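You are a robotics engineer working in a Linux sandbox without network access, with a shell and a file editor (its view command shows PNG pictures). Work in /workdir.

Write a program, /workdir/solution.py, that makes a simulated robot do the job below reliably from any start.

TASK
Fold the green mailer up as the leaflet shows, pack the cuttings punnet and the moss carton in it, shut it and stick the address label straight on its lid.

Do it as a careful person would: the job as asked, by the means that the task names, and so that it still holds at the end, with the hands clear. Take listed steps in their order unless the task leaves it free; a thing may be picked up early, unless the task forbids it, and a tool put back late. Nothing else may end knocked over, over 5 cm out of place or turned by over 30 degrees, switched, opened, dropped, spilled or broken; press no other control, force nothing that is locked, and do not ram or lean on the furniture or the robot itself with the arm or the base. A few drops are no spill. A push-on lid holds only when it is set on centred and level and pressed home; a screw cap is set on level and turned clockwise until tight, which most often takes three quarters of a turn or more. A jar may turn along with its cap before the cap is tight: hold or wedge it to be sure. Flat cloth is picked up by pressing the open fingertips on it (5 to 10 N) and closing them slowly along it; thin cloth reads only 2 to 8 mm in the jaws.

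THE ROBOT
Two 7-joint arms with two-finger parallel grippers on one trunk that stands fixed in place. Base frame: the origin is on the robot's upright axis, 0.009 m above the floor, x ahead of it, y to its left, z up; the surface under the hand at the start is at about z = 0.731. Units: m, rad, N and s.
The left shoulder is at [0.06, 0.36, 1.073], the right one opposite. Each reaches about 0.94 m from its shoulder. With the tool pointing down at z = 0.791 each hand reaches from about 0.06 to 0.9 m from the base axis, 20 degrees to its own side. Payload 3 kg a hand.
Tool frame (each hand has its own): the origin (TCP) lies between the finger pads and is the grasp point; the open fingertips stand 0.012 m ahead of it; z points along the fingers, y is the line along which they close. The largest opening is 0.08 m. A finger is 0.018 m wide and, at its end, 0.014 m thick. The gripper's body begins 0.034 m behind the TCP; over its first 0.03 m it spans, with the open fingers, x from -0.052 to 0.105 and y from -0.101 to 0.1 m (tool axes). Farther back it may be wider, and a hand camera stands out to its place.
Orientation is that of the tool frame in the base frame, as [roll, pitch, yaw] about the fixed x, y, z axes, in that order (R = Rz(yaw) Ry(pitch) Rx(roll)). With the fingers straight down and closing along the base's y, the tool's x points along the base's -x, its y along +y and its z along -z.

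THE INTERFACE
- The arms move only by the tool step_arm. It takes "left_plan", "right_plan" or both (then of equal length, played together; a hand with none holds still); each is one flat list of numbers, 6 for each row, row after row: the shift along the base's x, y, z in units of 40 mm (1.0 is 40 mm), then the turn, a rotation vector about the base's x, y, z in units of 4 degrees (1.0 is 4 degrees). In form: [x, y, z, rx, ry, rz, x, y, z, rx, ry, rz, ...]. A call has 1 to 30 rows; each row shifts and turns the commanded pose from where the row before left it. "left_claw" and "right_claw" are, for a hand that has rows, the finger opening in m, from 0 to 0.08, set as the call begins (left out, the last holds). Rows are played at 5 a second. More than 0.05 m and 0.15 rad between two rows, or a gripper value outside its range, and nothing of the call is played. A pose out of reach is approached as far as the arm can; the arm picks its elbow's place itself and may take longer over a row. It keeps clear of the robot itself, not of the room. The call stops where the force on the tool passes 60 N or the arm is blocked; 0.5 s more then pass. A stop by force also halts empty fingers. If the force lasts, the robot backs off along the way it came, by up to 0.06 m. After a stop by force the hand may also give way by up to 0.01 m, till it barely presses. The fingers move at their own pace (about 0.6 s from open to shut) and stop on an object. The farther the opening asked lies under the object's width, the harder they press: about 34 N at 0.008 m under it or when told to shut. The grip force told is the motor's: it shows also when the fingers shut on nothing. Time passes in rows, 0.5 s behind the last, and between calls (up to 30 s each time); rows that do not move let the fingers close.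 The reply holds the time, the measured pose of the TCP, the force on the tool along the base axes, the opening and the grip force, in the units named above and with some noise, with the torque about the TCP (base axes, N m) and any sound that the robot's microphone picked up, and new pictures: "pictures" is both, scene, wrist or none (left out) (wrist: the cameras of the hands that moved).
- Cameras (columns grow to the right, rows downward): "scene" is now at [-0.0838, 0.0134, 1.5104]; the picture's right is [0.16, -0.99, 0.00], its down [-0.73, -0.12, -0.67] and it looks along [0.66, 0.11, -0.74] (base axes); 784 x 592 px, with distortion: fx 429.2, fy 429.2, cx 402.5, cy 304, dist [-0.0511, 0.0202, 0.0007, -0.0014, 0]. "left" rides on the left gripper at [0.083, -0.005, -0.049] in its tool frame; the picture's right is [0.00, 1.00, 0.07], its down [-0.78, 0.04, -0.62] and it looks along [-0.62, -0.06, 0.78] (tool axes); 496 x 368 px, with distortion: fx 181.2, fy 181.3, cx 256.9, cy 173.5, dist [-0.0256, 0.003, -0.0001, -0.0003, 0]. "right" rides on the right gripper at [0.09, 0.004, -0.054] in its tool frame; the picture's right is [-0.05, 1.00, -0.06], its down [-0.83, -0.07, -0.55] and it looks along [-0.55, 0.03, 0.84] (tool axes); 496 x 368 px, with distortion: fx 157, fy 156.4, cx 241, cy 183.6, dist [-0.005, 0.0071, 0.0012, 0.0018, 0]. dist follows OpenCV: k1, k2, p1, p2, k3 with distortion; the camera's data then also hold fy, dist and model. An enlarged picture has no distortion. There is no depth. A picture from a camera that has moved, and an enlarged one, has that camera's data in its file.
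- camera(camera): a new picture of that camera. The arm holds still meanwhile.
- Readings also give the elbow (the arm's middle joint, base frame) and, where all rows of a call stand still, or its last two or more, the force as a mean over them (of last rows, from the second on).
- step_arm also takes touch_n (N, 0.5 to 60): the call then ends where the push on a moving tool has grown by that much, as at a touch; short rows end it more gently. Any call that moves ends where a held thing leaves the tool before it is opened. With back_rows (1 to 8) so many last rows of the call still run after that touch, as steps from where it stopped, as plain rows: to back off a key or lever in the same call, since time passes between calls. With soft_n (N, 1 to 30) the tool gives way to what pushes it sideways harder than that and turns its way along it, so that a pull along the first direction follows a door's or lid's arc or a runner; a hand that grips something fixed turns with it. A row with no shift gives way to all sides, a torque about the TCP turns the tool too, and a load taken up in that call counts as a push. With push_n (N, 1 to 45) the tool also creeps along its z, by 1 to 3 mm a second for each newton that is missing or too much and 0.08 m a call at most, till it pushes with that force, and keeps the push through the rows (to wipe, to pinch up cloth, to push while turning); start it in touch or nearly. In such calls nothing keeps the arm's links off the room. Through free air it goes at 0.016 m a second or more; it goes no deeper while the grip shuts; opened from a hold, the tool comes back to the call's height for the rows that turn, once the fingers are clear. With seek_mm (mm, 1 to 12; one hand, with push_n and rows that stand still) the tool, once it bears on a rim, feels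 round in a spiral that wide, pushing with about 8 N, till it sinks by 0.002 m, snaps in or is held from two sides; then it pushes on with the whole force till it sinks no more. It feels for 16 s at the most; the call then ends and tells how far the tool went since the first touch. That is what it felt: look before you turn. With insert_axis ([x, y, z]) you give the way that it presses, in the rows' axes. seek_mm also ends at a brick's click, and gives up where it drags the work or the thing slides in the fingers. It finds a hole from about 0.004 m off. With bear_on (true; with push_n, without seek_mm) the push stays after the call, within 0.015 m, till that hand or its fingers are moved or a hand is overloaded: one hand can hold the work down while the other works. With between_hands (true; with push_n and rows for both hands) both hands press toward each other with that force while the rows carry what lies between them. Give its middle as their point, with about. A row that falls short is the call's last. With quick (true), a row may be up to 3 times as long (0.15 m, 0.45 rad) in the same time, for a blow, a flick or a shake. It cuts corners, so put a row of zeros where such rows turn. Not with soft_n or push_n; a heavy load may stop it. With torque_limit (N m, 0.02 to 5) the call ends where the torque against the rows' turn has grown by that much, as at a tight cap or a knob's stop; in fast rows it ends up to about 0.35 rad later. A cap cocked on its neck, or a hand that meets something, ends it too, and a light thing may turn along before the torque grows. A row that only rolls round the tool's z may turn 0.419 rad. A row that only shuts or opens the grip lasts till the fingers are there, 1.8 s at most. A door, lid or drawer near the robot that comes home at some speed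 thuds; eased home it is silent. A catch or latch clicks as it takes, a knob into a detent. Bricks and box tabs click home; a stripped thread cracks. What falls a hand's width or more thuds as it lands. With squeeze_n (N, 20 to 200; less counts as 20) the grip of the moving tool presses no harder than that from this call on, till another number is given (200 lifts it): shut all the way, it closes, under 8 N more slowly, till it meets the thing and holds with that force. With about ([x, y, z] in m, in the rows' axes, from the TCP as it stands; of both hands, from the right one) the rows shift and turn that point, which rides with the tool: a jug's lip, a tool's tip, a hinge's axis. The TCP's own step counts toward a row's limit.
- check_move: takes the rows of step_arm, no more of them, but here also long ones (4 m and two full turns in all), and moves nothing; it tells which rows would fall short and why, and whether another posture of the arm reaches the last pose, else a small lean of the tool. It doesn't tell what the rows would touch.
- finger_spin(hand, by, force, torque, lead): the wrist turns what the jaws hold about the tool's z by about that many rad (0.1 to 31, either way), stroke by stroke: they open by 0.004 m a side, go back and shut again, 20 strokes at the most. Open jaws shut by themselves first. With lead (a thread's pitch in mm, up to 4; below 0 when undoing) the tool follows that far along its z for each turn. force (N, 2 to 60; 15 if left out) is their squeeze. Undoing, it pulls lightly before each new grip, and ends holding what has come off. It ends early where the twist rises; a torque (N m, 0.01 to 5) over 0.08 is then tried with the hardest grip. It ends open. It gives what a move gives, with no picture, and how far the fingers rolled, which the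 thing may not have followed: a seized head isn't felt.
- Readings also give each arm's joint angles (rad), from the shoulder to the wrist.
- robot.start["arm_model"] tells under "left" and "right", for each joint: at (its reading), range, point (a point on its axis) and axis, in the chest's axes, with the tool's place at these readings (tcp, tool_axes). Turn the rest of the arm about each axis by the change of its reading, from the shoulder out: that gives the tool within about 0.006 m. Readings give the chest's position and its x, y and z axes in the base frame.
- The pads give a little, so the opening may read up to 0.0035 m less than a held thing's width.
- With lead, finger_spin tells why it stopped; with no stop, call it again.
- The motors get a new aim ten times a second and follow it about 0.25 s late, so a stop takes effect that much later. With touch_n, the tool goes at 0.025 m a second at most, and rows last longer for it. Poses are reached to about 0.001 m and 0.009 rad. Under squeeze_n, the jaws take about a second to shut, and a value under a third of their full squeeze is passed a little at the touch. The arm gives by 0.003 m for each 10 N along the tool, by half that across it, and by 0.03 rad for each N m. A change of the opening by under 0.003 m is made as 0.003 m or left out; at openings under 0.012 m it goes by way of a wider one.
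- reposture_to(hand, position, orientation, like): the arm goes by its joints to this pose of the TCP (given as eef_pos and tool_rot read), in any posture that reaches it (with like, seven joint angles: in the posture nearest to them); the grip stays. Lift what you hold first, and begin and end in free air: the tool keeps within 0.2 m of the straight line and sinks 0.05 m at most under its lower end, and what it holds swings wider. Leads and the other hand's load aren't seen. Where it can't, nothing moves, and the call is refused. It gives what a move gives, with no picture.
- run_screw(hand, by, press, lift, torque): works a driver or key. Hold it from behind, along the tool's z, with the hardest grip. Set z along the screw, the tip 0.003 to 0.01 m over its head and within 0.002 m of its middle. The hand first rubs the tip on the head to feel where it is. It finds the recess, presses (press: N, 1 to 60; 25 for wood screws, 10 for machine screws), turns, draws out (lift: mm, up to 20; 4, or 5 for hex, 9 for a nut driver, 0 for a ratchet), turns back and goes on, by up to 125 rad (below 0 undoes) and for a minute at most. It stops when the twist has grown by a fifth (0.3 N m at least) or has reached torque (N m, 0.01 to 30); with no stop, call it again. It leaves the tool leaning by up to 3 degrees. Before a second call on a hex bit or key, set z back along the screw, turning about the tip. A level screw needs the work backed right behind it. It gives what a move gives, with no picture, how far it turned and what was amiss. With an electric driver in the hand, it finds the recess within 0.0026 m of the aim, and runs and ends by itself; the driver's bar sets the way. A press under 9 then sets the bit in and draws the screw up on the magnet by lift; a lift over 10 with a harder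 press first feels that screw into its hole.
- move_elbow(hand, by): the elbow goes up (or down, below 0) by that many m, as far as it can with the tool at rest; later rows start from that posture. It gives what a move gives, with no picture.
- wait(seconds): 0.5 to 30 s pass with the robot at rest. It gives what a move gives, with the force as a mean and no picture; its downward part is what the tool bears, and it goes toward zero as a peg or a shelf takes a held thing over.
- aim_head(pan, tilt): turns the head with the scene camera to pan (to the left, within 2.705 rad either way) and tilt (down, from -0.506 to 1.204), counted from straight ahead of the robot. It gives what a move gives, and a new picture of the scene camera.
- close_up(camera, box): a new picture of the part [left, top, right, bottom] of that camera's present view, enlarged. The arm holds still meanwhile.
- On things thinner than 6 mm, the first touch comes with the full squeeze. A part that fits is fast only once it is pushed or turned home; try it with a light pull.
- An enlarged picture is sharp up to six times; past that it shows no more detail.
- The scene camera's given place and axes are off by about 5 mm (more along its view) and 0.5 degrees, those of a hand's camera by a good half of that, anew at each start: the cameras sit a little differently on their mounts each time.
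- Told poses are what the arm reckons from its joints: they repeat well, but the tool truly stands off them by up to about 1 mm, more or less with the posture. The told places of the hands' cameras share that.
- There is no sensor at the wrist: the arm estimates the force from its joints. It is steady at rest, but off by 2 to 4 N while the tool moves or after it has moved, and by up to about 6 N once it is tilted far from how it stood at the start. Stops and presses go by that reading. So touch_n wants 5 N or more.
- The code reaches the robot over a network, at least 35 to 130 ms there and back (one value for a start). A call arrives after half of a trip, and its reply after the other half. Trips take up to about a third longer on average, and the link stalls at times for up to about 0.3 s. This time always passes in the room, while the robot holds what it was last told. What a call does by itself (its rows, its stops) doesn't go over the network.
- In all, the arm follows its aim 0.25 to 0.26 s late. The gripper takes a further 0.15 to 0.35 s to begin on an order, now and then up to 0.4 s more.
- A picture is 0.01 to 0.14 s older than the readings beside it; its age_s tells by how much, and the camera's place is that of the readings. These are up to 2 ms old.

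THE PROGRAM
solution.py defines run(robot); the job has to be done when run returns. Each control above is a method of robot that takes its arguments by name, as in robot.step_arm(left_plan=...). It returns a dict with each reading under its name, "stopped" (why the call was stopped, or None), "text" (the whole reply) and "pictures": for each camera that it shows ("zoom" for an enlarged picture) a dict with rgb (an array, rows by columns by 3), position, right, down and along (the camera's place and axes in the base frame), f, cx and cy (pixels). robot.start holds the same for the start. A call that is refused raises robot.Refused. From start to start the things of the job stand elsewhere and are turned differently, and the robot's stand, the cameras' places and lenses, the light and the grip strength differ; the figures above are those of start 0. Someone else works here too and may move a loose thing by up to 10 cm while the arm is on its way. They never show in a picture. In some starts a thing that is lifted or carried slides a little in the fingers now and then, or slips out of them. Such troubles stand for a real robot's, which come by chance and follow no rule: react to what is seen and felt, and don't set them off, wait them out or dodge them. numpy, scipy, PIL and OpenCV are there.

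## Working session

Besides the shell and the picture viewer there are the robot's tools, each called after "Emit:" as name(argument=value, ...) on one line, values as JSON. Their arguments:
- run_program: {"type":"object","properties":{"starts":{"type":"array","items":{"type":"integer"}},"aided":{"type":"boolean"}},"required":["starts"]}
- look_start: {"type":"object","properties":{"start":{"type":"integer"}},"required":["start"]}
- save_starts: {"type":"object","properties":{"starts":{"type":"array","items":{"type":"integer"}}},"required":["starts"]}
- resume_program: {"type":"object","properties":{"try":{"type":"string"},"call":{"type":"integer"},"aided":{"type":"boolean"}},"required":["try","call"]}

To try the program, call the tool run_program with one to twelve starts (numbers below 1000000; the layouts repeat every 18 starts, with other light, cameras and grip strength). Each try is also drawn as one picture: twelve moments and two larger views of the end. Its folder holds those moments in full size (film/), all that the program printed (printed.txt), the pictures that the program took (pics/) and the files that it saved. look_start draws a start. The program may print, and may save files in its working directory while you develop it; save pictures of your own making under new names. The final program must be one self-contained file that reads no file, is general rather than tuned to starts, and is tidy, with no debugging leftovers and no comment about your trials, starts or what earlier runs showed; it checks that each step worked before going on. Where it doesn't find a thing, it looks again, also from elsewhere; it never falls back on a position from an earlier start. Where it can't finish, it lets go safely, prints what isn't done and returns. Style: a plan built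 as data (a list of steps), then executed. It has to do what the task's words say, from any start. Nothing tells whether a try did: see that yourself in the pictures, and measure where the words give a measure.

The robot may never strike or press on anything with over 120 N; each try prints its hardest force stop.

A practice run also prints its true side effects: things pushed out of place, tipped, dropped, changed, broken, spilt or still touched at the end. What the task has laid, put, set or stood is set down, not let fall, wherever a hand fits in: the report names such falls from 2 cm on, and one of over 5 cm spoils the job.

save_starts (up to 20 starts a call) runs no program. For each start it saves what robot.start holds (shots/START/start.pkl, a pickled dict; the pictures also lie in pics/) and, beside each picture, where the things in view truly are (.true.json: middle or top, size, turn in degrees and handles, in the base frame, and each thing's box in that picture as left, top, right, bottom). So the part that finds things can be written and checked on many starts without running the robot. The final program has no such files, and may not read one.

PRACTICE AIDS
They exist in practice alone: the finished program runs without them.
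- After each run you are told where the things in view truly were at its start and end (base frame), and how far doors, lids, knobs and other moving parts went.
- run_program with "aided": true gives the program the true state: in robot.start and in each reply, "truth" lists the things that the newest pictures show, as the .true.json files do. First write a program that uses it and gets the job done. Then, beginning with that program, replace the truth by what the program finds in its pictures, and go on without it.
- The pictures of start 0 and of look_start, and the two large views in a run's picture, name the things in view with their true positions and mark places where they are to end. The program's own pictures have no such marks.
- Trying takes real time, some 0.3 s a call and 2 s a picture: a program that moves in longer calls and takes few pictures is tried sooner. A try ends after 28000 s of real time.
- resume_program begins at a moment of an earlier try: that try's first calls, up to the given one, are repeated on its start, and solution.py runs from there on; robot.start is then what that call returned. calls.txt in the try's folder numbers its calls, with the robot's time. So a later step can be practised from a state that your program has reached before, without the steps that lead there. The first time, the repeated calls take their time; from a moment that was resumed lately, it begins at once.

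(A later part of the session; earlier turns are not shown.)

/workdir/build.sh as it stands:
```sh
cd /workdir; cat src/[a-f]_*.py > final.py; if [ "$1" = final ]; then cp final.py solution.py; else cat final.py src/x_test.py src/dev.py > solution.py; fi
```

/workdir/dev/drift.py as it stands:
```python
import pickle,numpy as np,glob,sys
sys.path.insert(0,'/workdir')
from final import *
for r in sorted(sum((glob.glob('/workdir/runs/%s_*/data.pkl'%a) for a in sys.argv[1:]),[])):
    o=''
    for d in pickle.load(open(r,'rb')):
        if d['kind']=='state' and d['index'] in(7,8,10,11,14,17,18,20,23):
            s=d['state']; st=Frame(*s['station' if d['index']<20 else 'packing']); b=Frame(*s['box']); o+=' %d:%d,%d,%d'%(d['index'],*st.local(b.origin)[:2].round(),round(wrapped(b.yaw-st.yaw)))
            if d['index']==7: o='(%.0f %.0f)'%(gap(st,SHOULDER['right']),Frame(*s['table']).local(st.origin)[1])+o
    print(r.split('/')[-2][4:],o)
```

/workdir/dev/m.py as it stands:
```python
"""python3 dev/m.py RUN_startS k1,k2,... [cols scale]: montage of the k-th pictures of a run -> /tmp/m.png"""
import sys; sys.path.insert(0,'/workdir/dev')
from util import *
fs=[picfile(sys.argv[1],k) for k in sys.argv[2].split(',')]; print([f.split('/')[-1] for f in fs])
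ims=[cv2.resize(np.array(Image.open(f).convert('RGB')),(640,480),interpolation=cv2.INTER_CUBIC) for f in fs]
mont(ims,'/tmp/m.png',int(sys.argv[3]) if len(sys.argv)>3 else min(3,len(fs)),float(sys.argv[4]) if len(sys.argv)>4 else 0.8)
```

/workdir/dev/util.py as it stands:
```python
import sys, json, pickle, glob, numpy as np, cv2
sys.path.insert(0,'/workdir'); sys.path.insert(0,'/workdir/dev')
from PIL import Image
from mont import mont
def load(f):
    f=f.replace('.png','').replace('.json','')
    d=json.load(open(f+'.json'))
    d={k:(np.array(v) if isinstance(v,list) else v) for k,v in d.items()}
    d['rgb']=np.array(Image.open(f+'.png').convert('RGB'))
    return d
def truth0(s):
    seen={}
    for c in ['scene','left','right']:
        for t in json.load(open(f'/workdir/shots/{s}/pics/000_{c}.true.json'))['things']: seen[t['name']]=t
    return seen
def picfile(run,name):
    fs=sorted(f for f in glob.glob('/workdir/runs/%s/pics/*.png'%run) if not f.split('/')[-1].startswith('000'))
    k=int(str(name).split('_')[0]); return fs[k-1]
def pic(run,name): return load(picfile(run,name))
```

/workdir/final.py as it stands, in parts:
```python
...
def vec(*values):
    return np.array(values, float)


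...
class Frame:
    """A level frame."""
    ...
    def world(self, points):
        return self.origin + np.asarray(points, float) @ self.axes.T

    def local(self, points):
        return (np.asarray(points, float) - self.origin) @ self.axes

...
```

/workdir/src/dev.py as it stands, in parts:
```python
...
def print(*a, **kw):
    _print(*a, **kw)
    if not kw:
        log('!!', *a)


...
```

Emit:
run_program(starts=[115,117,10,22], aided=true)

```text
start 115: the program ran to its end; ended at 1011 s after 617 calls; force stops 0; side effects: none; picture: runs/055_start115/film.png
truly, at the start (base frame, m): green mailer middle [0.586, 0.196, 0.749], turned -103.0 degrees; cuttings punnet middle [0.53, -0.154, 0.759], turned -137.0 degrees; green mailer inside top [0.59, 0.195, 0.751], turned -103.0 degrees; moss carton middle [0.512, -0.287, 0.756], turned 88.0 degrees; address label middle [0.639, -0.115, 0.823], turned -100.0 degrees; green mailer back wall middle [0.667, 0.177, 0.749], turned to -0.0 degrees (shut 90.0, open 0.0); green mailer left outer wall middle [0.614, 0.313, 0.749], turned to -0.0 degrees (shut 90.0, open 0.0); green mailer left back ear middle [0.69, 0.282, 0.749], turned to 0.0 degrees (shut 90.0, open 0.0); green mailer front wall middle [0.505, 0.215, 0.749], turned to -0.0 degrees (shut 90.0, open 0.0); green mailer left wall top middle [0.622, 0.347, 0.749], turned to -0.0 degrees (shut 90.0, open 0.0); label feeder middle [0.683, -0.123, 0.785], turned -100.0 degrees; green mailer left front ear middle [0.531, 0.32, 0.749], turned to -0.0 degrees (shut 90.0, open 0.0); green mailer lid middle [0.746, 0.158, 0.749], turned to -0.0 degrees (shut 90.0, open 0.0); green mailer right outer wall middle [0.558, 0.08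, 0.749], turned to -0.0 degrees (shut 90.0, open 0.0); green mailer right back ear middle [0.64, 0.073, 0.749], turned to 0.0 degrees (shut 90.0, open 0.0); green mailer left inner wall middle [0.629, 0.38, 0.749], turned to -0.0 degrees (shut 90.0, open 0.0)
truly, at the end (base frame, m): green mailer middle [0.541, 0.129, 0.749], turned -102.0 degrees; address label middle [0.536, 0.11, 0.812], turned -103.0 degrees; clear pane middle [0.5, -0.502, 0.799], turned -87.0 degrees; clear pane middle [0.471, -0.504, 0.799], turned -87.0 degrees; clear pane middle [0.434, -0.506, 0.799], turned -87.0 degrees; corner post middle [0.635, -0.453, 0.809], turned -96.0 degrees; clear pane middle [0.4, -0.508, 0.799], turned -87.0 degrees; corner post middle [0.632, -0.487, 0.809], turned -96.0 degrees; corner post middle [0.629, -0.52, 0.809], turned -96.0 degrees; corner post middle [0.625, -0.553, 0.809], turned -96.0 degrees; pane holder middle [0.452, -0.505, 0.759], turned -87.0 degrees; green mailer left wall top middle [0.559, 0.213, 0.812], turned to 94.8 degrees (shut 90.0, open 0.0); post holder middle [0.63, -0.503, 0.76], turned -96.0 degrees; green mailer left front ear middle [0.531, 0.219, 0.78], turned to 89.4 degrees (shut 90.0, open 0.0); green mailer left outer wall middle [0.56, 0.216, 0.781], turned to 89.6 degrees (shut 90.0, open 0.0); green mailer left lid wing middle [0.559, 0.202, 0.787], turned to 96.9 degrees (shut 90.0, open 0.0)
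truly, parts that move: green mailer back wall turns from 90 (shut) to 0 (open) degrees: -0 at the start, -0 to 145.9 on the way, 91.1 at the end; green mailer left outer wall turns from 90 (shut) to 0 (open) degrees: -0 at the start, -2 to 90.4 on the way, 89.6 at the end; green mailer left back ear turns from 90 (shut) to 0 (open) degrees: 0 at the start, -22.2 to 152.3 on the way, 89.5 at the end; green mailer front wall turns from 90 (shut) to 0 (open) degrees: -0 at the start, -0 to 142.1 on the way, 89.3 at the end; green mailer left wall top turns from 90 (shut) to 0 (open) degrees: -0 at the start, -0.4 to 99.4 on the way, 94.8 at the end; green mailer left front ear turns from 90 (shut) to 0 (open) degrees: -0 at the start, -11.7 to 156.1 on the way, 89.4 at the end; green mailer lid turns from 90 (shut) to 0 (open) degrees: -0 at the start, -88.4 to 91.5 on the way, 91.5 at the end; green mailer right outer wall turns from 90 (shut) to 0 (open) degrees: -0 at the start, -2 to 90.4 on the way, 89.6 at the end
Could not make room at the carton: the carton does not slide out of the way
The mailer is folded, packed, shut and labelled.

start 117: the program ran to its end; ended at 168 s after 112 calls; force stops 8, the hardest at 199 N; side effects: none; picture: runs/055_start117/film.png
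truly, at the start (base frame, m): green mailer middle [0.603, 0.159, 0.744], turned 151.0 degrees; cuttings punnet middle [0.427, -0.384, 0.753], turned 6.0 degrees; green mailer inside top [0.601, 0.156, 0.745], turned 151.0 degrees; moss carton middle [0.389, -0.173, 0.75], turned 57.0 degrees; address label middle [0.472, -0.237, 0.818], turned -121.0 degrees; label feeder middle [0.51, -0.26, 0.78], turned -121.0 degrees; mailer leaflet middle [0.698, -0.364, 0.884], turned -94.0 degrees; green mailer front wall middle [0.643, 0.232, 0.744], turned to 0.0 degrees (shut 90.0, open 0.0); green mailer left outer wall middle [0.708, 0.101, 0.744], turned to -0.0 degrees (shut 90.0, open 0.0); green mailer back wall middle [0.562, 0.087, 0.744], turned to -0.0 degrees (shut 90.0, open 0.0); green mailer left front ear middle [0.736, 0.178, 0.744], turned to -0.0 degrees (shut 90.0, open 0.0); green mailer left back ear middle [0.657, 0.036, 0.744], turned to 0.0 degrees (shut 90.0, open 0.0); green mailer left wall top middle [0.738, 0.084, 0.744], turned to -0.0 degrees (shut 90.0, open 0.0); green mailer right outer wall middle [0.498, 0.217, 0.744], turned to -0.0 degrees (shut 90.0, open 0.0); green mailer right front ear middle [0.548, 0.283, 0.744], turned to -0.0 degrees (shut 90.0, open 0.0); green mailer tuck flap middle [0.485, -0.053, 0.744], turned to -0.0 degrees (shut 90.0, open 0.0)
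truly, at the end (base frame, m): green mailer middle [0.513, 0.205, 0.744], turned -161.0 degrees; cuttings punnet middle [0.427, -0.384, 0.753], turned 6.0 degrees; green mailer inside top [0.514, 0.201, 0.745], turned -161.0 degrees; moss carton middle [0.369, -0.149, 0.75], turned 72.0 degrees; address label middle [0.472, -0.237, 0.818], turned -121.0 degrees; corner post middle [0.546, -0.58, 0.808], turned -94.0 degrees; mailer leaflet middle [0.698, -0.364, 0.884], turned -94.0 degrees; clear pane middle [0.448, -0.567, 0.797], turned -66.0 degrees; clear pane middle [0.419, -0.58, 0.797], turned -66.0 degrees; corner post middle [0.544, -0.616, 0.808], turned -94.0 degrees; clear pane middle [0.383, -0.596, 0.797], turned -66.0 degrees; corner post middle [0.541, -0.652, 0.808], turned -94.0 degrees; label feeder middle [0.51, -0.26, 0.78], turned -121.0 degrees; clear pane middle [0.35, -0.611, 0.797], turned -66.0 degrees; corner post middle [0.539, -0.687, 0.808], turned -94.0 degrees; green mailer left front ear middle [0.587, 0.318, 0.744], turned to 0.0 degrees (shut 90.0, open 0.0)
truly, parts that move: green mailer front wall turns from 90 (shut) to 0 (open) degrees: 0 at the start, 0 to 0 on the way, 0 at the end; green mailer left outer wall turns from 90 (shut) to 0 (open) degrees: -0 at the start, -0 to -0 on the way, 0 at the end; green mailer back wall turns from 90 (shut) to 0 (open) degrees: -0 at the start, -0 to -0 on the way, 0 at the end; green mailer left front ear turns from 90 (shut) to 0 (open) degrees: -0 at the start, -0 to -0 on the way, 0 at the end; green mailer left back ear turns from 90 (shut) to 0 (open) degrees: 0 at the start, 0 to 0.1 on the way, 0.1 at the end; green mailer left wall top turns from 90 (shut) to 0 (open) degrees: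 -0 at the start, -0 to -0 on the way, -0 at the end; green mailer right outer wall turns from 90 (shut) to 0 (open) degrees: -0 at the start, -0 to -0 on the way, -0 at the end; green mailer right front ear turns from 90 (shut) to 0 (open) degrees: -0 at the start, -0 to 0.1 on the way, 0.1 at the end
Could not bring the mailer to the edge: stopped in row 15 (left hand): the force on the tool passed its limit at 60 N (the readings are from after the stop); the commanded pose is now the measured one
The left hand is hindered: stopped in row 10 (left hand): the force on the tool passed its limit at 74 N (the readings are from after the stop); the commanded pose is now the measured one
Could not bring the mailer to the edge: stopped in row 9 (left hand): the force on the tool passed its limit at 60 N (the readings are from after the stop); the commanded pose is now the measured one
The left hand is hindered: stopped in row 6 (left hand): the force on the tool passed its limit at 60 N (the readings are from after the stop); the commanded pose is now the measured one
The left hand is hindered: stopped in row 3 (left hand): the arm was blocked; the commanded pose is now the measured one
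Could not bring the mailer to the edge: stopped in row 8 (left hand): the force on the tool passed its limit at 71 N (the readings are from after the stop); the commanded pose is now the measured one
The left hand is hindered: stopped in row 11 (left hand): the force on the tool passed its limit at 199 N (the readings are from after the stop); the commanded pose is now the measured one
Could not bring the mailer to the edge: stopped in row 7 (left hand): the force on the tool passed its limit at 70 N (the readings are from after the stop); the commanded pose is now the measured one
The left hand is hindered: stopped in row 11 (left hand): the force on the tool passed its limit at 187 N (the readings are from after the stop); the commanded pose is now the measured one
Not done: bring the mailer to the edge, tune the cameras, crease the front and back walls, put the creased mailer in place, raise the back wall, raise the front wall, put the walled mailer in place, fold the right ears in, fold the left ears in, set the back wall upright, roll the right wall in, roll the left wall in, fold the left wing, put the box in place, fold the right wing, draw the box near, fold the tuck flap, pack the punnet, pack the carton, shut the lid, set the box clear, stick the label on, press the label down.

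start 10: the program ran to its end; ended at 836 s after 499 calls; force stops 0; side effects: none; picture: runs/055_start10/film.png
truly, at the start (base frame, m): green mailer middle [0.5, 0.23, 0.735], turned -94.0 degrees; cuttings punnet middle [0.517, -0.144, 0.745], turned -30.0 degrees; green mailer inside top [0.504, 0.23, 0.737], turned -94.0 degrees; moss carton middle [0.69, -0.217, 0.742], turned 16.0 degrees; address label middle [0.58, -0.035, 0.809], turned -79.0 degrees; green mailer left outer wall middle [0.508, 0.35, 0.735], turned to -0.0 degrees (shut 90.0, open 0.0); green mailer left wall top middle [0.51, 0.385, 0.735], turned to -0.0 degrees (shut 90.0, open 0.0); green mailer left back ear middle [0.588, 0.332, 0.735], turned to 0.0 degrees (shut 90.0, open 0.0); green mailer left inner wall middle [0.512, 0.418, 0.735], turned to -0.0 degrees (shut 90.0, open 0.0); green mailer left front ear middle [0.425, 0.343, 0.735], turned to -0.0 degrees (shut 90.0, open 0.0); green mailer back wall middle [0.583, 0.225, 0.735], turned to -0.0 degrees (shut 90.0, open 0.0); green mailer left lid wing middle [0.67, 0.319, 0.735], turned to 0.0 degrees (shut 90.0, open 0.0); green mailer front wall middle [0.417, 0.235, 0.735], turned to 0.0 degrees (shut 90.0, open 0.0); green mailer lid middle [0.664, 0.219, 0.735], turned to -0.0 degrees (shut 90.0, open 0.0); light switch rocker middle [0.798, 0.425, 1.187], turned to 7.0 degrees (shut -7.0, open 7.0); label feeder middle [0.624, -0.026, 0.771], turned -79.0 degrees
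truly, at the end (base frame, m): green mailer middle [0.422, 0.222, 0.736], turned -83.0 degrees; cuttings punnet middle [0.49, -0.15, 0.745], turned -25.0 degrees; green mailer inside top [0.426, 0.222, 0.737], turned -83.0 degrees; moss carton middle [0.69, -0.217, 0.742], turned 16.0 degrees; address label middle [0.58, -0.035, 0.809], turned -79.0 degrees; green mailer tuck flap middle [0.461, 0.226, 0.922], turned to -32.4 degrees (shut 90.0, open 0.0); light switch rocker middle [0.798, 0.425, 1.187], turned to 7.0 degrees (shut -7.0, open 7.0); green mailer left lid wing middle [0.43, 0.297, 0.843], turned to 98.5 degrees (shut 90.0, open 0.0); clear pane middle [0.539, -0.453, 0.788], turned -62.0 degrees; clear pane middle [0.571, -0.437, 0.788], turned -62.0 degrees; clear pane middle [0.605, -0.418, 0.788], turned -62.0 degrees; green mailer lid middle [0.461, 0.227, 0.847], turned to 10.7 degrees (shut 90.0, open 0.0); clear pane middle [0.633, -0.403, 0.788], turned -62.0 degrees; green mailer left wall top middle [0.411, 0.306, 0.798], turned to 95.0 degrees (shut 90.0, open 0.0); pane holder middle [0.588, -0.427, 0.746], turned -62.0 degrees; green mailer left outer wall middle [0.411, 0.31, 0.767], turned to 89.6 degrees (shut 90.0, open 0.0)
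truly, parts that move: green mailer left outer wall turns from 90 (shut) to 0 (open) degrees: -0 at the start, -2 to 90.4 on the way, 89.6 at the end; green mailer left wall top turns from 90 (shut) to 0 (open) degrees: -0 at the start, -0.5 to 99.5 on the way, 95 at the end; green mailer left back ear turns from 90 (shut) to 0 (open) degrees: 0 at the start, -23.7 to 152 on the way, 89.4 at the end; green mailer left inner wall turns from 90 (shut) to 0 (open) degrees: -0 at the start, -0 to 104.3 on the way, 84.4 at the end; green mailer left front ear turns from 90 (shut) to 0 (open) degrees: -0 at the start, -12.2 to 154.7 on the way, 89.4 at the end; green mailer back wall turns from 90 (shut) to 0 (open) degrees: -0 at the start, -0 to 146.7 on the way, 91.1 at the end; green mailer left lid wing turns from 90 (shut) to 0 (open) degrees: 0 at the start, 0 to 164.9 on the way, 98.5 at the end; green mailer front wall turns from 90 (shut) to 0 (open) degrees: 0 at the start, 0 to 142.3 on the way, 90 at the end
Could not fold the tuck flap: the tuck flap is not between the fingers
Could not fold the tuck flap: the tuck flap is not between the fingers
Could not fold the tuck flap: the tuck flap is not between the fingers
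Could not fold the tuck flap: the tuck flap is not between the fingers
Not done: fold the tuck flap, pack the punnet, pack the carton, shut the lid, set the box clear, stick the label on, press the label down.

start 22: the program ran to its end; ended at 1040 s after 631 calls; force stops 0; side effects: none; picture: runs/055_start22/film.png
truly, at the start (base frame, m): green mailer middle [0.574, 0.393, 0.744], turned -55.0 degrees; cuttings punnet middle [0.711, -0.023, 0.754], turned -146.0 degrees; green mailer inside top [0.578, 0.396, 0.746], turned -55.0 degrees; moss carton middle [0.586, 0.096, 0.751], turned 122.0 degrees; address label middle [0.687, 0.115, 0.818], turned -53.0 degrees; green mailer left front ear middle [0.446, 0.434, 0.744], turned to -0.0 degrees (shut 90.0, open 0.0); clear pane middle [0.642, -0.272, 0.795], turned -75.0 degrees; green mailer front wall middle [0.507, 0.346, 0.744], turned to 0.0 degrees (shut 90.0, open 0.0); clear pane middle [0.675, -0.263, 0.795], turned -75.0 degrees; green mailer left outer wall middle [0.505, 0.492, 0.744], turned to -0.0 degrees (shut 90.0, open 0.0); green mailer left wall top middle [0.485, 0.52, 0.744], turned to -0.0 degrees (shut 90.0, open 0.0); label feeder middle [0.723, 0.142, 0.78], turned -53.0 degrees; clear pane middle [0.711, -0.253, 0.795], turned -75.0 degrees; green mailer left inner wall middle [0.466, 0.548, 0.744], turned to -0.0 degrees (shut 90.0, open 0.0); clear pane middle [0.741, -0.245, 0.795], turned -75.0 degrees; pane holder middle [0.693, -0.258, 0.754], turned -75.0 degrees
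truly, at the end (base frame, m): green mailer middle [0.515, 0.281, 0.744], turned -79.0 degrees; address label middle [0.519, 0.263, 0.807], turned -80.0 degrees; green mailer left wall top middle [0.499, 0.365, 0.807], turned to 94.7 degrees (shut 90.0, open 0.0); green mailer left lid wing middle [0.503, 0.355, 0.782], turned to 95.9 degrees (shut 90.0, open 0.0); green mailer left outer wall middle [0.498, 0.368, 0.776], turned to 89.6 degrees (shut 90.0, open 0.0); green mailer lid middle [0.515, 0.281, 0.805], turned to 91.5 degrees (shut 90.0, open 0.0); green mailer left inner wall middle [0.5, 0.361, 0.776], turned to 84.6 degrees (shut 90.0, open 0.0); green mailer left front ear middle [0.47, 0.359, 0.774], turned to 89.4 degrees (shut 90.0, open 0.0); green mailer back wall middle [0.565, 0.291, 0.776], turned to 91.2 degrees (shut 90.0, open 0.0); green mailer front wall middle [0.464, 0.271, 0.775], turned to 89.2 degrees (shut 90.0, open 0.0); green mailer tuck flap middle [0.467, 0.272, 0.774], turned to 88.1 degrees (shut 90.0, open 0.0); clear pane middle [0.642, -0.272, 0.795], turned -75.0 degrees; green mailer right wall top middle [0.531, 0.197, 0.807], turned to 88.7 degrees (shut 90.0, open 0.0); green mailer right lid wing middle [0.531, 0.207, 0.782], turned to 93.9 degrees (shut 90.0, open 0.0); clear pane middle [0.675, -0.263, 0.795], turned -75.0 degrees; green mailer right inner wall middle [0.53, 0.201, 0.777], turned to 90.6 degrees (shut 90.0, open 0.0)
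truly, parts that move: green mailer left front ear turns from 90 (shut) to 0 (open) degrees: -0 at the start, -12 to 153.2 on the way, 89.4 at the end; green mailer front wall turns from 90 (shut) to 0 (open) degrees: 0 at the start, 0 to 142.2 on the way, 89.2 at the end; green mailer left outer wall turns from 90 (shut) to 0 (open) degrees: -0 at the start, -2 to 90.4 on the way, 89.6 at the end; green mailer left wall top turns from 90 (shut) to 0 (open) degrees: -0 at the start, -0.4 to 98.9 on the way, 94.7 at the end; green mailer left inner wall turns from 90 (shut) to 0 (open) degrees: -0 at the start, -0 to 102.2 on the way, 84.6 at the end; green mailer left back ear turns from 90 (shut) to 0 (open) degrees: 0 at the start, -22.9 to 152.4 on the way, 89.5 at the end; light switch rocker turns from -7 (shut) to 7 (open) degrees: 7 at the start, 7 to 7 on the way, 7 at the end; green mailer back wall turns from 90 (shut) to 0 (open) degrees: -0 at the start, -0 to 146.3 on the way, 91.2 at the end
Could not pack the punnet: the fingers came down on something
Could not pack the punnet: stopped in row 5 (right hand): the held thing left the tool; the commanded pose is now the measured one
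The mailer is folded, packed, shut and labelled.
```

```bash
cd /workdir
cut -c1-150 runs/055_start117/log.txt | sed -n '8,60p' | grep -v '!!'; sed -n '38,62p' runs/055_start117/calls.txt | tr '\n' ';'
```

```text
18 28s STEP 2 make room at the punnet | before: 0 0
18 28s STEP 3 make room at the carton | before: 0 0
21 37s   find carton 009_right True [-2. -2.] 0
31 50s   find carton 010_right True [-2. -1.] 0
31 50s STEP 4 bring the mailer to the edge | before: 2 10
37 56s   look 011 0.89 d=-0.2,0.2,0.1 
42 67s   > stopped in row 15 (left hand): the force on the tool passed its limit 
45 74s   > stopped in row 10 (left hand): the force on the tool passed its limit 
55 84s   look 014 0.86 d=0.3,-0.6,0.5 
59 89s   look 017 0.84 d=0.2,-0.5,0.4 
64 98s   > stopped in row 9 (left hand): the force on the tool passed its limit a
67 104s   > stopped in row 6 (left hand): the force on the tool passed its limit a
68 105s   > stopped in row 3 (left hand): the arm was blocked; the commanded pose 
76 111s   look 020 0.85 d=-0.9,-0.0,-0.5 
80 117s   look 023 0.89 d=0.1,0.7,-0.6 
85 126s   > stopped in row 8 (left hand): the force on the tool passed its limit a
87 130s   > stopped in row 11 (left hand): the force on the tool passed its limit 
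97 146s   look 026 0.87 d=1.0,-0.0,0.1 
101 148s   look 029 0.87 d=0.7,-0.2,0.1 
106 156s   > stopped in row 7 (left hand): the force on the tool passed its limit a
108 160s   > stopped in row 11 (left hand): the force on the tool passed its limit 
112 168s END
38 58.5 s step_arm;39 59.9 s step_arm;40 61.9 s step_arm;41 63.2 s step_arm;42 66.8 s step_arm;43 68.3 s step_arm;44 71.1 s step_arm;45 73.7 s step_arm;46 75.0 s step_arm;47 78.2 s step_arm;48 79.0 s step_arm;49 79.8 s step_arm;50 80.6 s step_arm;51 81.4 s step_arm;52 83.8 s step_arm;53 83.9 s camera;54 84.0 s camera;55 84.1 s camera;56 88.7 s step_arm;57 88.8 s camera;58 88.9 s camera;59 89.0 s camera;60 90.7 s step_arm;61 92.0 s step_arm;62 93.9 s step_arm;
```

View /workdir/runs/055_start117/film.png

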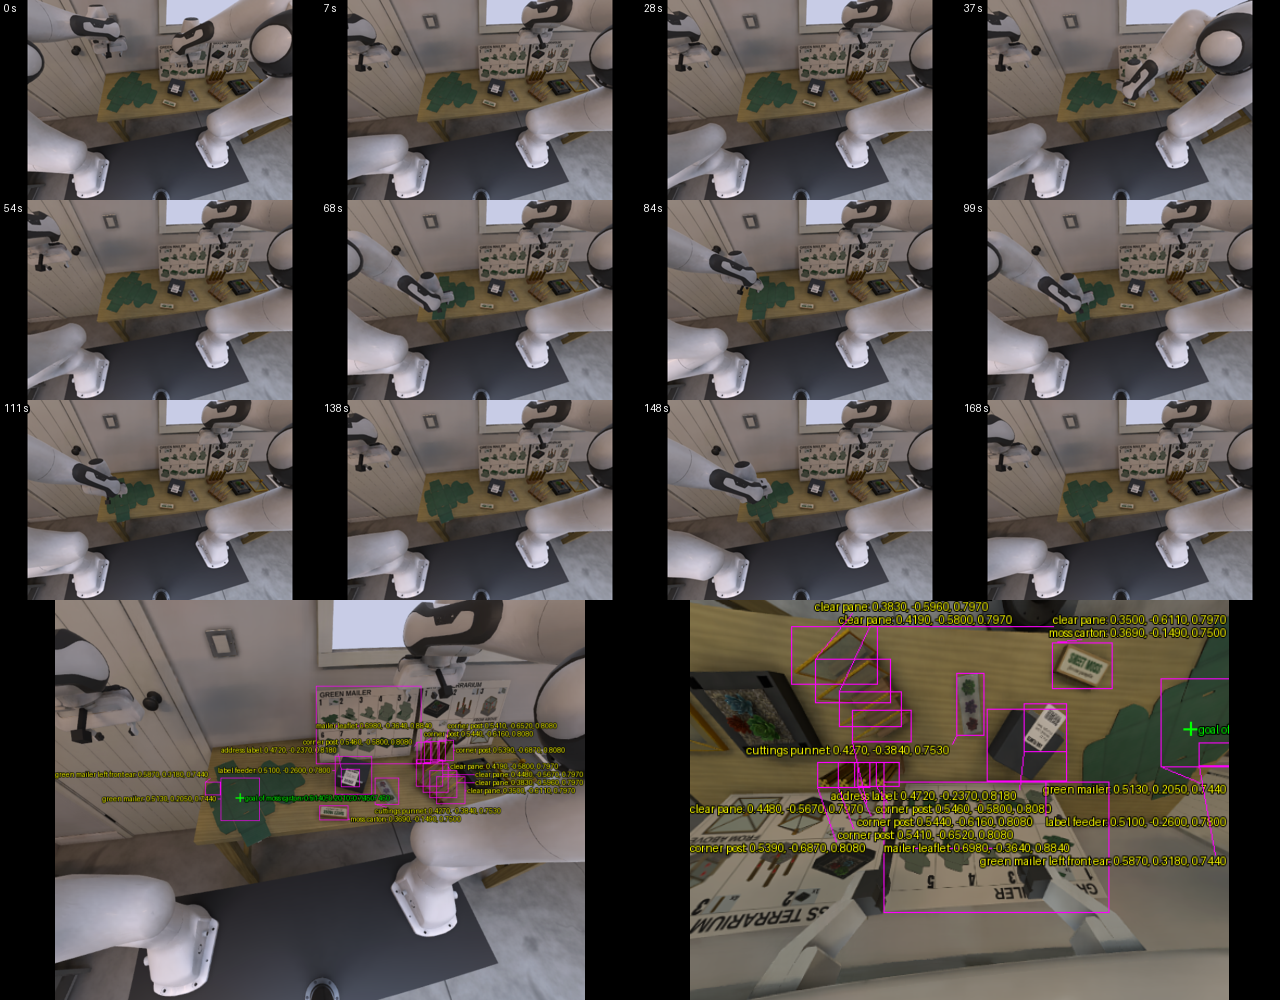

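```bash
cd /workdir; python3 - <<'E'
import pickle,sys,numpy as np
sys.path.insert(0,'.')
from final import *
D=pickle.load(open('runs/055_start117/data.pkl','rb'))
s=[d for d in D if d['kind']=='state'][-1]['state']; T=Frame(*s['table']); print('table',s['table'],'station',T.local(s['station'][0]).round(),s['station'][1], 'feeder',T.local(s['places']['feeder'][0]).round(), s['places']['feeder'][1])
for d in D:
    if d['kind']=='look':
        t=d['T']['green mailer']; b=Frame(1000*vec(*t['centre']),t['yaw'])
        print(d['n'],T.local(b.origin)[:2].round(),t['yaw'],'park cam',T.local(b.world([-355,0,0]))[:2].round(),'right wall',T.local(b.world([120,0,0]))[:2].round(),'left wall',T.local(b.world([-120,0,0]))[:2].round(),'flap',T.local(b.world([0,271,0]))[:2].round())
E
ls runs/055_start117/pics | tr '\n' ' ' | cut -c1-600; python3 dev/m.py 055_start117 15,18,24,30 2 1
```

```text
table ([341.28, 371.16, 742.7], -93.0) station [180.  80.   0.] -95.0 feeder [604. 162.   0.] -121.0
37 [198. 272.] 151.0 park cam [354. 592.] right wall [146. 165.] left wall [251. 380.] flap [442. 154.]
55 [170. 217.] 174.0 park cam [189. 571.] right wall [164.  97.] left wall [176. 337.] flap [441. 203.]
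59 [170. 217.] 174.0 park cam [189. 571.] right wall [164.  97.] left wall [176. 337.] flap [441. 203.]
76 [165. 196.] -175.0 park cam [116. 547.] right wall [182.  77.] left wall [148. 314.] flap [434. 233.]
80 [165. 196.] -175.0 park cam [116. 547.] right wall [182.  77.] left wall [148. 314.] flap [434. 233.]
97 [160. 181.] -165.0 park cam [ 50. 519.] right wall [197.  67.] left wall [123. 295.] flap [418. 265.]
101 [160. 181.] -165.0 park cam [ 50. 519.] right wall [197.  67.] left wall [123. 295.] flap [418. 265.]
000_left.json 000_left.png 000_right.json 000_right.png 000_scene.json 000_scene.png 006_scene.json 006_scene.png 007_scene.json 007_scene.png 009_left.json 009_left.png 012_left.json 012_left.png 018_scene.json 018_scene.png 019_scene.json 019_scene.png 020_scene.json 020_scene.png 021_scene.json 021_scene.png 025_right.json 025_right.png 037_right.json 037_right.png 042_scene.json 042_scene.png 043_left.json 043_left.png 044_right.json 044_right.png 064_scene.json 064_scene.png 065_left.json 065_left.png 066_right.json 066_right.png 068_scene.json 068_scene.png 069_left.json 069_left.png 070
['065_left.png', '069_left.png', '094_left.png', '119_left.png']
```

View /tmp/m.png

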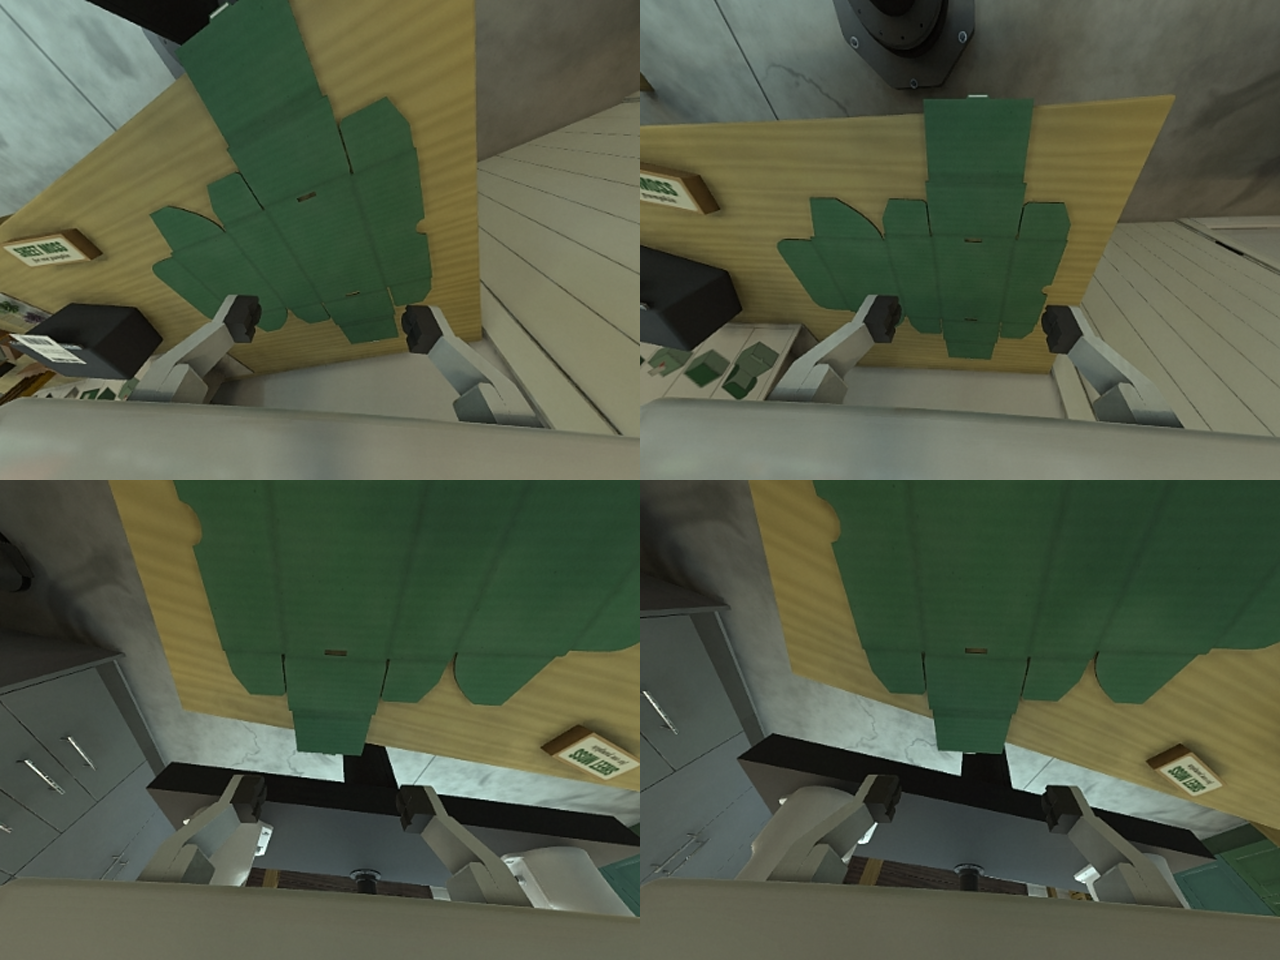

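```bash
cd /workdir; sed -n '12,36p' runs/055_start115/log.txt | cut -c1-110; echo; grep -A34 "STEP 6" runs/055_start10/log.txt | cut -c1-130; grep -A16 "STEP 18" runs/055_start10/log.txt | cut -c1-130; python3 dev/drift.py 055
```

```text
34 63s   find carton 011_right True [ 2. -2.] 0
37 65s   find carton 012_right True [ 1. -1.] 0
47 81s   find carton 013_right True [-1. -2.] 0
50 83s   find carton 014_right True [ 2. -0.] 0
53 85s   find carton 015_right True [ 1. -1.] 0
63 103s   find carton 016_right True [ 1. -2.] 0
66 105s   find carton 017_right True [ 2. -1.] 0
69 107s   find carton 018_right True [ 1. -1.] 0
79 118s   find carton 019_right True [ 1. -1.] 1
82 121s   find carton 020_right True [ 1. -0.] 1
92 132s   find carton 021_right True [ 1. -1.] 0
92 132s !! Could not make room at the carton: the carton does not slide out of the way
99 143s STEP 4 bring the mailer to the edge | before: 2 9
105 148s   look 022 0.87 d=0.7,0.2,0.4 
115 159s   look 025 0.85 d=0.3,-0.4,-0.4 
119 161s   look 028 0.85 d=0.4,-0.3,-0.4 
129 171s   look 031 0.85 d=0.1,0.1,-0.2 
129 171s STEP 5 tune the cameras | before: 26 2
148 198s   calib 0.92 (array([ 0.1, -0.1, -0.2]), 0.2)
148 198s STEP 6 crease the front and back walls | before: 2 2
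158 211s   look 041 0.85 d=0.1,-0.7,-0.2 
166 226s   look 044 0.78 d=0.9,-0.4,0.3 fw=29 
173 232s   look 047 0.80 d=0.9,-0.4,0.3 
189 265s   look 050 0.87 d=0.8,0.1,0.2 fw=37 bw=26 
189 265s STEP 7 put the creased mailer in place | before: 22 21

93 116s STEP 6 crease the front and back walls | before: 3 3
103 128s   look 036 0.80 d=-0.3,0.1,-0.2 
111 143s   look 039 0.72 d=0.1,0.2,-0.3 fw=29 
118 150s   look 042 0.78 d=0.2,0.0,-0.2 
134 181s   look 045 0.88 d=-0.3,0.0,0.2 fw=38 bw=20 
134 181s STEP 7 put the creased mailer in place | before: 34 29
134 181s STEP 8 raise the back wall | before: 0 0
139 184s   look 048 0.89 d=-0.2,-0.1,0.2 
150 220s   look 051 0.82 d=-0.2,0.7,-0.1 bw=87 lbe=-10(0) rbe=-10(0) 
150 220s STEP 9 raise the front wall | before: 18 30
161 233s   look 054 0.73 d=-0.2,0.5,-0.1 lbe=-10(0) rbe=-10(0) 
172 260s   look 057 0.81 d=-0.1,0.1,-0.5 fw=84 bw=76 lbe=-10(0) rbe=0? 
172 260s STEP 10 put the walled mailer in place | before: 35 12
176 262s   look 060 0.78 d=-0.2,0.3,0.3 lbe=-10(0) 
176 262s STEP 11 fold the right ears in | before: 33 2
181 267s   look 063 0.75 d=-0.3,0.4,0.3 lbe=-10(0) 
202 317s   look 066 0.74 d=-0.9,-0.3,-0.2 fw=70? bw=67? lbe=-10(0) rfe=89 rbe=91 
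202 317s STEP 12 fold the left ears in | before: 35 5
214 340s   look 069 0.80 d=0.6,0.3,0.0 lbe=0? 
235 391s   look 072 0.78 d=0.8,0.5,0.1 lfe=92 lbe=90 
235 391s STEP 13 set the back wall upright | before: 5 29
240 405s STEP 14 roll the right wall in | before: 2 29
248 416s   look 075 0.85 d=0.2,0.3,0.2 bw=86? 
255 423s   look 078 0.77 d=0.5,-0.0,-0.1 fw=90 
271 455s   > heard: click
277 464s STEP 15 roll the left wall in | before: 5 20
286 476s   look 081 0.89 d=0.3,0.2,0.1 row=90 rwt=91 riw=89 
293 484s   look 084 0.86 d=0.3,-0.1,0.2 
310 515s   > heard: click
316 524s STEP 16 fold the left wing | before: 32 4
321 527s   look 087 0.76 d=-0.2,-0.4,0.4 low=90 lwt=95 liw=85 
334 557s   look 090 0.66 d=1.0,-0.1,0.6 llw=99 
334 557s STEP 17 put the box in place | before: 5 6
334 557s STEP 18 fold the right wing | before: 0 0
344 570s   look 093 0.71 d=0.7,0.1,0.5 l=-1(-11) tf=1(9) 
334 557s STEP 18 fold the right wing | before: 0 0
344 570s   look 093 0.71 d=0.7,0.1,0.5 l=-1(-11) tf=1(9) 
354 586s   look 096 0.69 d=1.5,-1.5,0.2 tilt1 
367 615s   look 099 0.61 d=0.8,-1.4,0.5 tilt1 rlw=95 
367 615s STEP 19 draw the box near | before: 25 8
375 630s   look 102 0.83 d=-0.6,0.1,0.2 
378 637s STEP 20 fold the tuck flap | before: 2 6
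385 643s   look 105 0.78 d=-0.2,0.6,0.5 tf=1(32) 
395 657s   look 108 0.73 d=1.0,0.5,-0.1 tf=1(27) 
398 663s !! Could not fold the tuck flap: the tuck flap is not between the fingers
416 695s   look 111 0.77 d=-0.3,-0.1,0.4 l=6 tf=-17(25) 
426 709s   look 114 0.72 d=1.0,-0.1,0.7 tilt1 bw=91 tf=-17(24) 
429 716s !! Could not fold the tuck flap: the tuck flap is not between the fingers
446 745s   look 117 0.77 d=-0.5,0.6,0.4 tf=-17(22) 
456 758s   look 120 0.74 d=0.8,-0.0,-0.1 tilt1 tf=-17(21) 
459 764s !! Could not fold the tuck flap: the tuck flap is not between the fingers
476 794s   look 123 0.75 d=0.1,-0.5,0.4 tf=-32(15) 
start10 (720 76) 7:1,10,2 8:1,10,2 10:0,16,4 11:0,3,0 14:-2,1,-1 17:-4,2,-1 18:-4,2,-1 20:-11,1,-1
start115 (792 76) 7:-1,14,4 8:0,8,-1 10:-1,11,1 11:-1,11,1 14:-3,12,0 17:-6,11,0 18:0,0,0 20:-10,-1,0 23:-8,-2,-1
start117 
start22 (863 64) 7:-3,10,2 8:-3,10,2 10:-5,16,4 11:-3,4,0 14:-4,2,0 17:-5,6,-1 18:-5,6,-1 20:-10,4,-1 23:1,5,0
```

```bash
cd /workdir; grep -A22 "STEP 21" runs/055_start22/log.txt | cut -c1-130; grep -H "tf=-" runs/0[45]*/log.txt | cut -c6-120 | head; grep -B8 -A3 "limit" runs/047_start10/log.txt | cut -c1-140 | head -24
```

```text
407 685s STEP 21 pack the punnet | before: 25 6
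410 690s   find punnet 114_right True [1. 1.] 1
412 694s !! Could not pack the punnet: the fingers came down on something
429 726s   look 115 0.85 d=0.5,-1.1,-0.1 rfe=89(83) rlw=94 
437 740s   find punnet 118_right True [2. 1.] 1
440 742s   find punnet 119_right True [2. 2.] 1
446 752s   > stopped in row 5 (right hand): the held thing left the tool; the comma
447 753s !! Could not pack the punnet: stopped in row 5 (right hand): the held thing left the tool; the commanded pose is now the 
464 783s   look 120 0.79 d=-0.1,-1.6,0.6 rfe=83? 
472 796s   find punnet 123_right True [ 3. -0.] 0
475 798s   find punnet 124_right True [ 1. -0.] 0
488 821s   rode 125_right [0.65 0.85] (array([ 2.,  1., 14.]), 0) (array([195.,  10.,   8.]), 0)
491 824s   find punnet 127_right True [-0. -2.] 1
496 828s   look 128 0.73 d=2.0,-1.4,-0.3 rlw=100? 
496 828s STEP 22 pack the carton | before: 28 4
499 831s   find carton 131_right True [-0. -1.] 0
511 851s   rode 132_right [0.36 0.92] (array([ 3.,  0., 14.]), 0) (array([-0.,  2., 33.]), 0)
514 854s   find carton 134_right True [2. 0.] 1
519 858s   look 135 0.74 d=1.1,-1.4,-0.1 
519 858s STEP 23 shut the lid | before: 28 3
527 867s   look 138 0.79 d=0.1,-1.0,0.2 rfe=89(83) rlw=94 
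537 892s   > stopped in row 3 (right hand): the held thing left the tool; the comma
549 914s   look 141 0.84 d=0.7,-0.6,0.0 l=92 tf=88 rfe=83? rlw=100? 
046_start3/log.txt:305 543s   look 082 0.73 d=0.2,0.1,0.1 tf=-6? 
046_start5/log.txt:46 84s   look 017 0.70 d=-0.5,-0.7,0.5 tf=-5? 
047_start12/log.txt:38 60s   look 015 0.70 d=-0.2,-0.1,-0.5 tf=-4? 
047_start12/log.txt:345 601s   look 094 0.70 d=0.2,-0.2,-0.9 tf=-5? rlw=98 
047_start13/log.txt:33 45s   look 012 0.75 d=-0.2,0.8,-0.0 tf=-6? 
047_start13/log.txt:37 47s   look 015 0.77 d=1.1,0.6,0.3 tf=-0? 
055_start10/log.txt:416 695s   look 111 0.77 d=-0.3,-0.1,0.4 l=6 tf=-17(25) 
055_start10/log.txt:426 709s   look 114 0.72 d=1.0,-0.1,0.7 tilt1 bw=91 tf=-17(24) 
055_start10/log.txt:446 745s   look 117 0.77 d=-0.5,0.6,0.4 tf=-17(22) 
055_start10/log.txt:456 758s   look 120 0.74 d=0.8,-0.0,-0.1 tilt1 tf=-17(21) 
77 97s   look 025 0.85 d=0.4,0.5,0.4 
86 106s   look 028 0.83 d=0.0,0.2,-0.4 
90 107s   look 031 0.84 d=-0.2,0.3,-0.4 
99 116s   look 034 0.83 d=0.5,0.2,-0.4 
99 116s STEP 5 tune the cameras | before: 24 4
117 142s   calib 0.92 (array([-0.2, -0.3, -0.3]), 0.4)
117 142s STEP 6 crease the front and back walls | before: 3 3
127 154s   look 044 0.82 d=-0.4,-0.4,-0.4 
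129 160s   > stopped in row 10 (left hand): the force on the tool passed its limit 
129 160s !! Could not crease the front and back walls: stopped in row 10 (left hand): the force on the tool passed its limit at 60 N (the re
150 197s   look 047 0.80 d=0.1,-0.5,0.4 fw=10 
158 212s   look 050 0.74 d=-0.3,-0.6,-0.3 fw=31 
165 219s   look 053 0.76 d=0.2,-0.0,-0.2 
```

```bash
cd /workdir; python3 - <<'E'
import pickle,sys,numpy as np
sys.path.insert(0,'.')
from final import *
for r in ('053_start115','055_start115'):
  D=pickle.load(open('runs/%s/data.pkl'%r,'rb'))
  s=[d for d in D if d['kind']=='state'][3]['state']; T=Frame(*s['table']); print('feeder',T.local(s['places']['feeder'][0]).round(), s['places']['feeder'][1], 'punnet',T.local(s['places']['punnet'][0]).round(), s['places']['punnet'][1])
  for d in D:
    if d['kind']=='find' and d['name']=='carton' and d['n']<100: print(d['n'],T.local(d['found'][0])[:2].round(),d['found'][1],end=' | ')
  print()
E
sed -n '36,94p' runs/055_start115/calls.txt | sed 's/ s step_arm//; s/ s camera/c/' | tr '\n' ';'; TR="make room at the carton" python3 dev/dry.py 7 v | cut -c1-130 | head -16
```

```text
feeder [575. 212.   0.] -100.0 punnet [719. 193.   0.] -80.0
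17 [767. 114.] -92.0 | 33 [791. 113.] -105.0 | 36 [791. 113.] -105.0 | 45 [841. 207.] -113.0 | 
feeder [576. 214.   0.] -99.8 punnet [714. 183.   0.] -76.8
17 [767. 114.] -92.8 | 34 [795. 114.] -104.8 | 37 [796. 113.] -104.8 | 47 [781. 135.] -94.8 | 50 [779. 134.] -94.8 | 53 [780. 134.] -94.8 | 63 [822. 192.] -85.8 | 66 [821. 191.] -85.8 | 69 [822. 191.] -85.8 | 79 [831. 199.] -91.8 | 82 [830. 198.] -91.8 | 92 [835. 209.] -102.8 | 
36 65.3;37 65.4c;38 69.1;39 70.7;40 72.5;41 73.5;42 76.0;43 77.5;44 78.8;45 80.0;46 80.7;47 80.8c;48 81.9;49 83.0;50 83.1c;51 84.2;52 84.9;53 85.0c;54 87.8;55 89.2;56 90.9;57 91.8;58 98.1;59 99.7;60 100.7;61 101.8;62 102.6;63 102.7c;64 103.7;65 104.7;66 104.8c;67 105.8;68 106.6;69 106.7c;70 108.2;71 109.6;72 111.2;73 112.2;74 114.0;75 115.6;76 116.5;77 117.7;78 118.5;79 118.5c;80 119.6;81 120.6;82 120.6c;83 122.2;84 123.5;85 125.2;86 126.1;87 127.9;88 129.4;89 130.4;90 131.4;91 132.2;92 132.2c;93 134.1;94 135.1;7 station 250,76,0 (770) pack +95 (690) 775s 370 calls
    slide left 154,109,77 > 139,95,77 > 130,76,80
```

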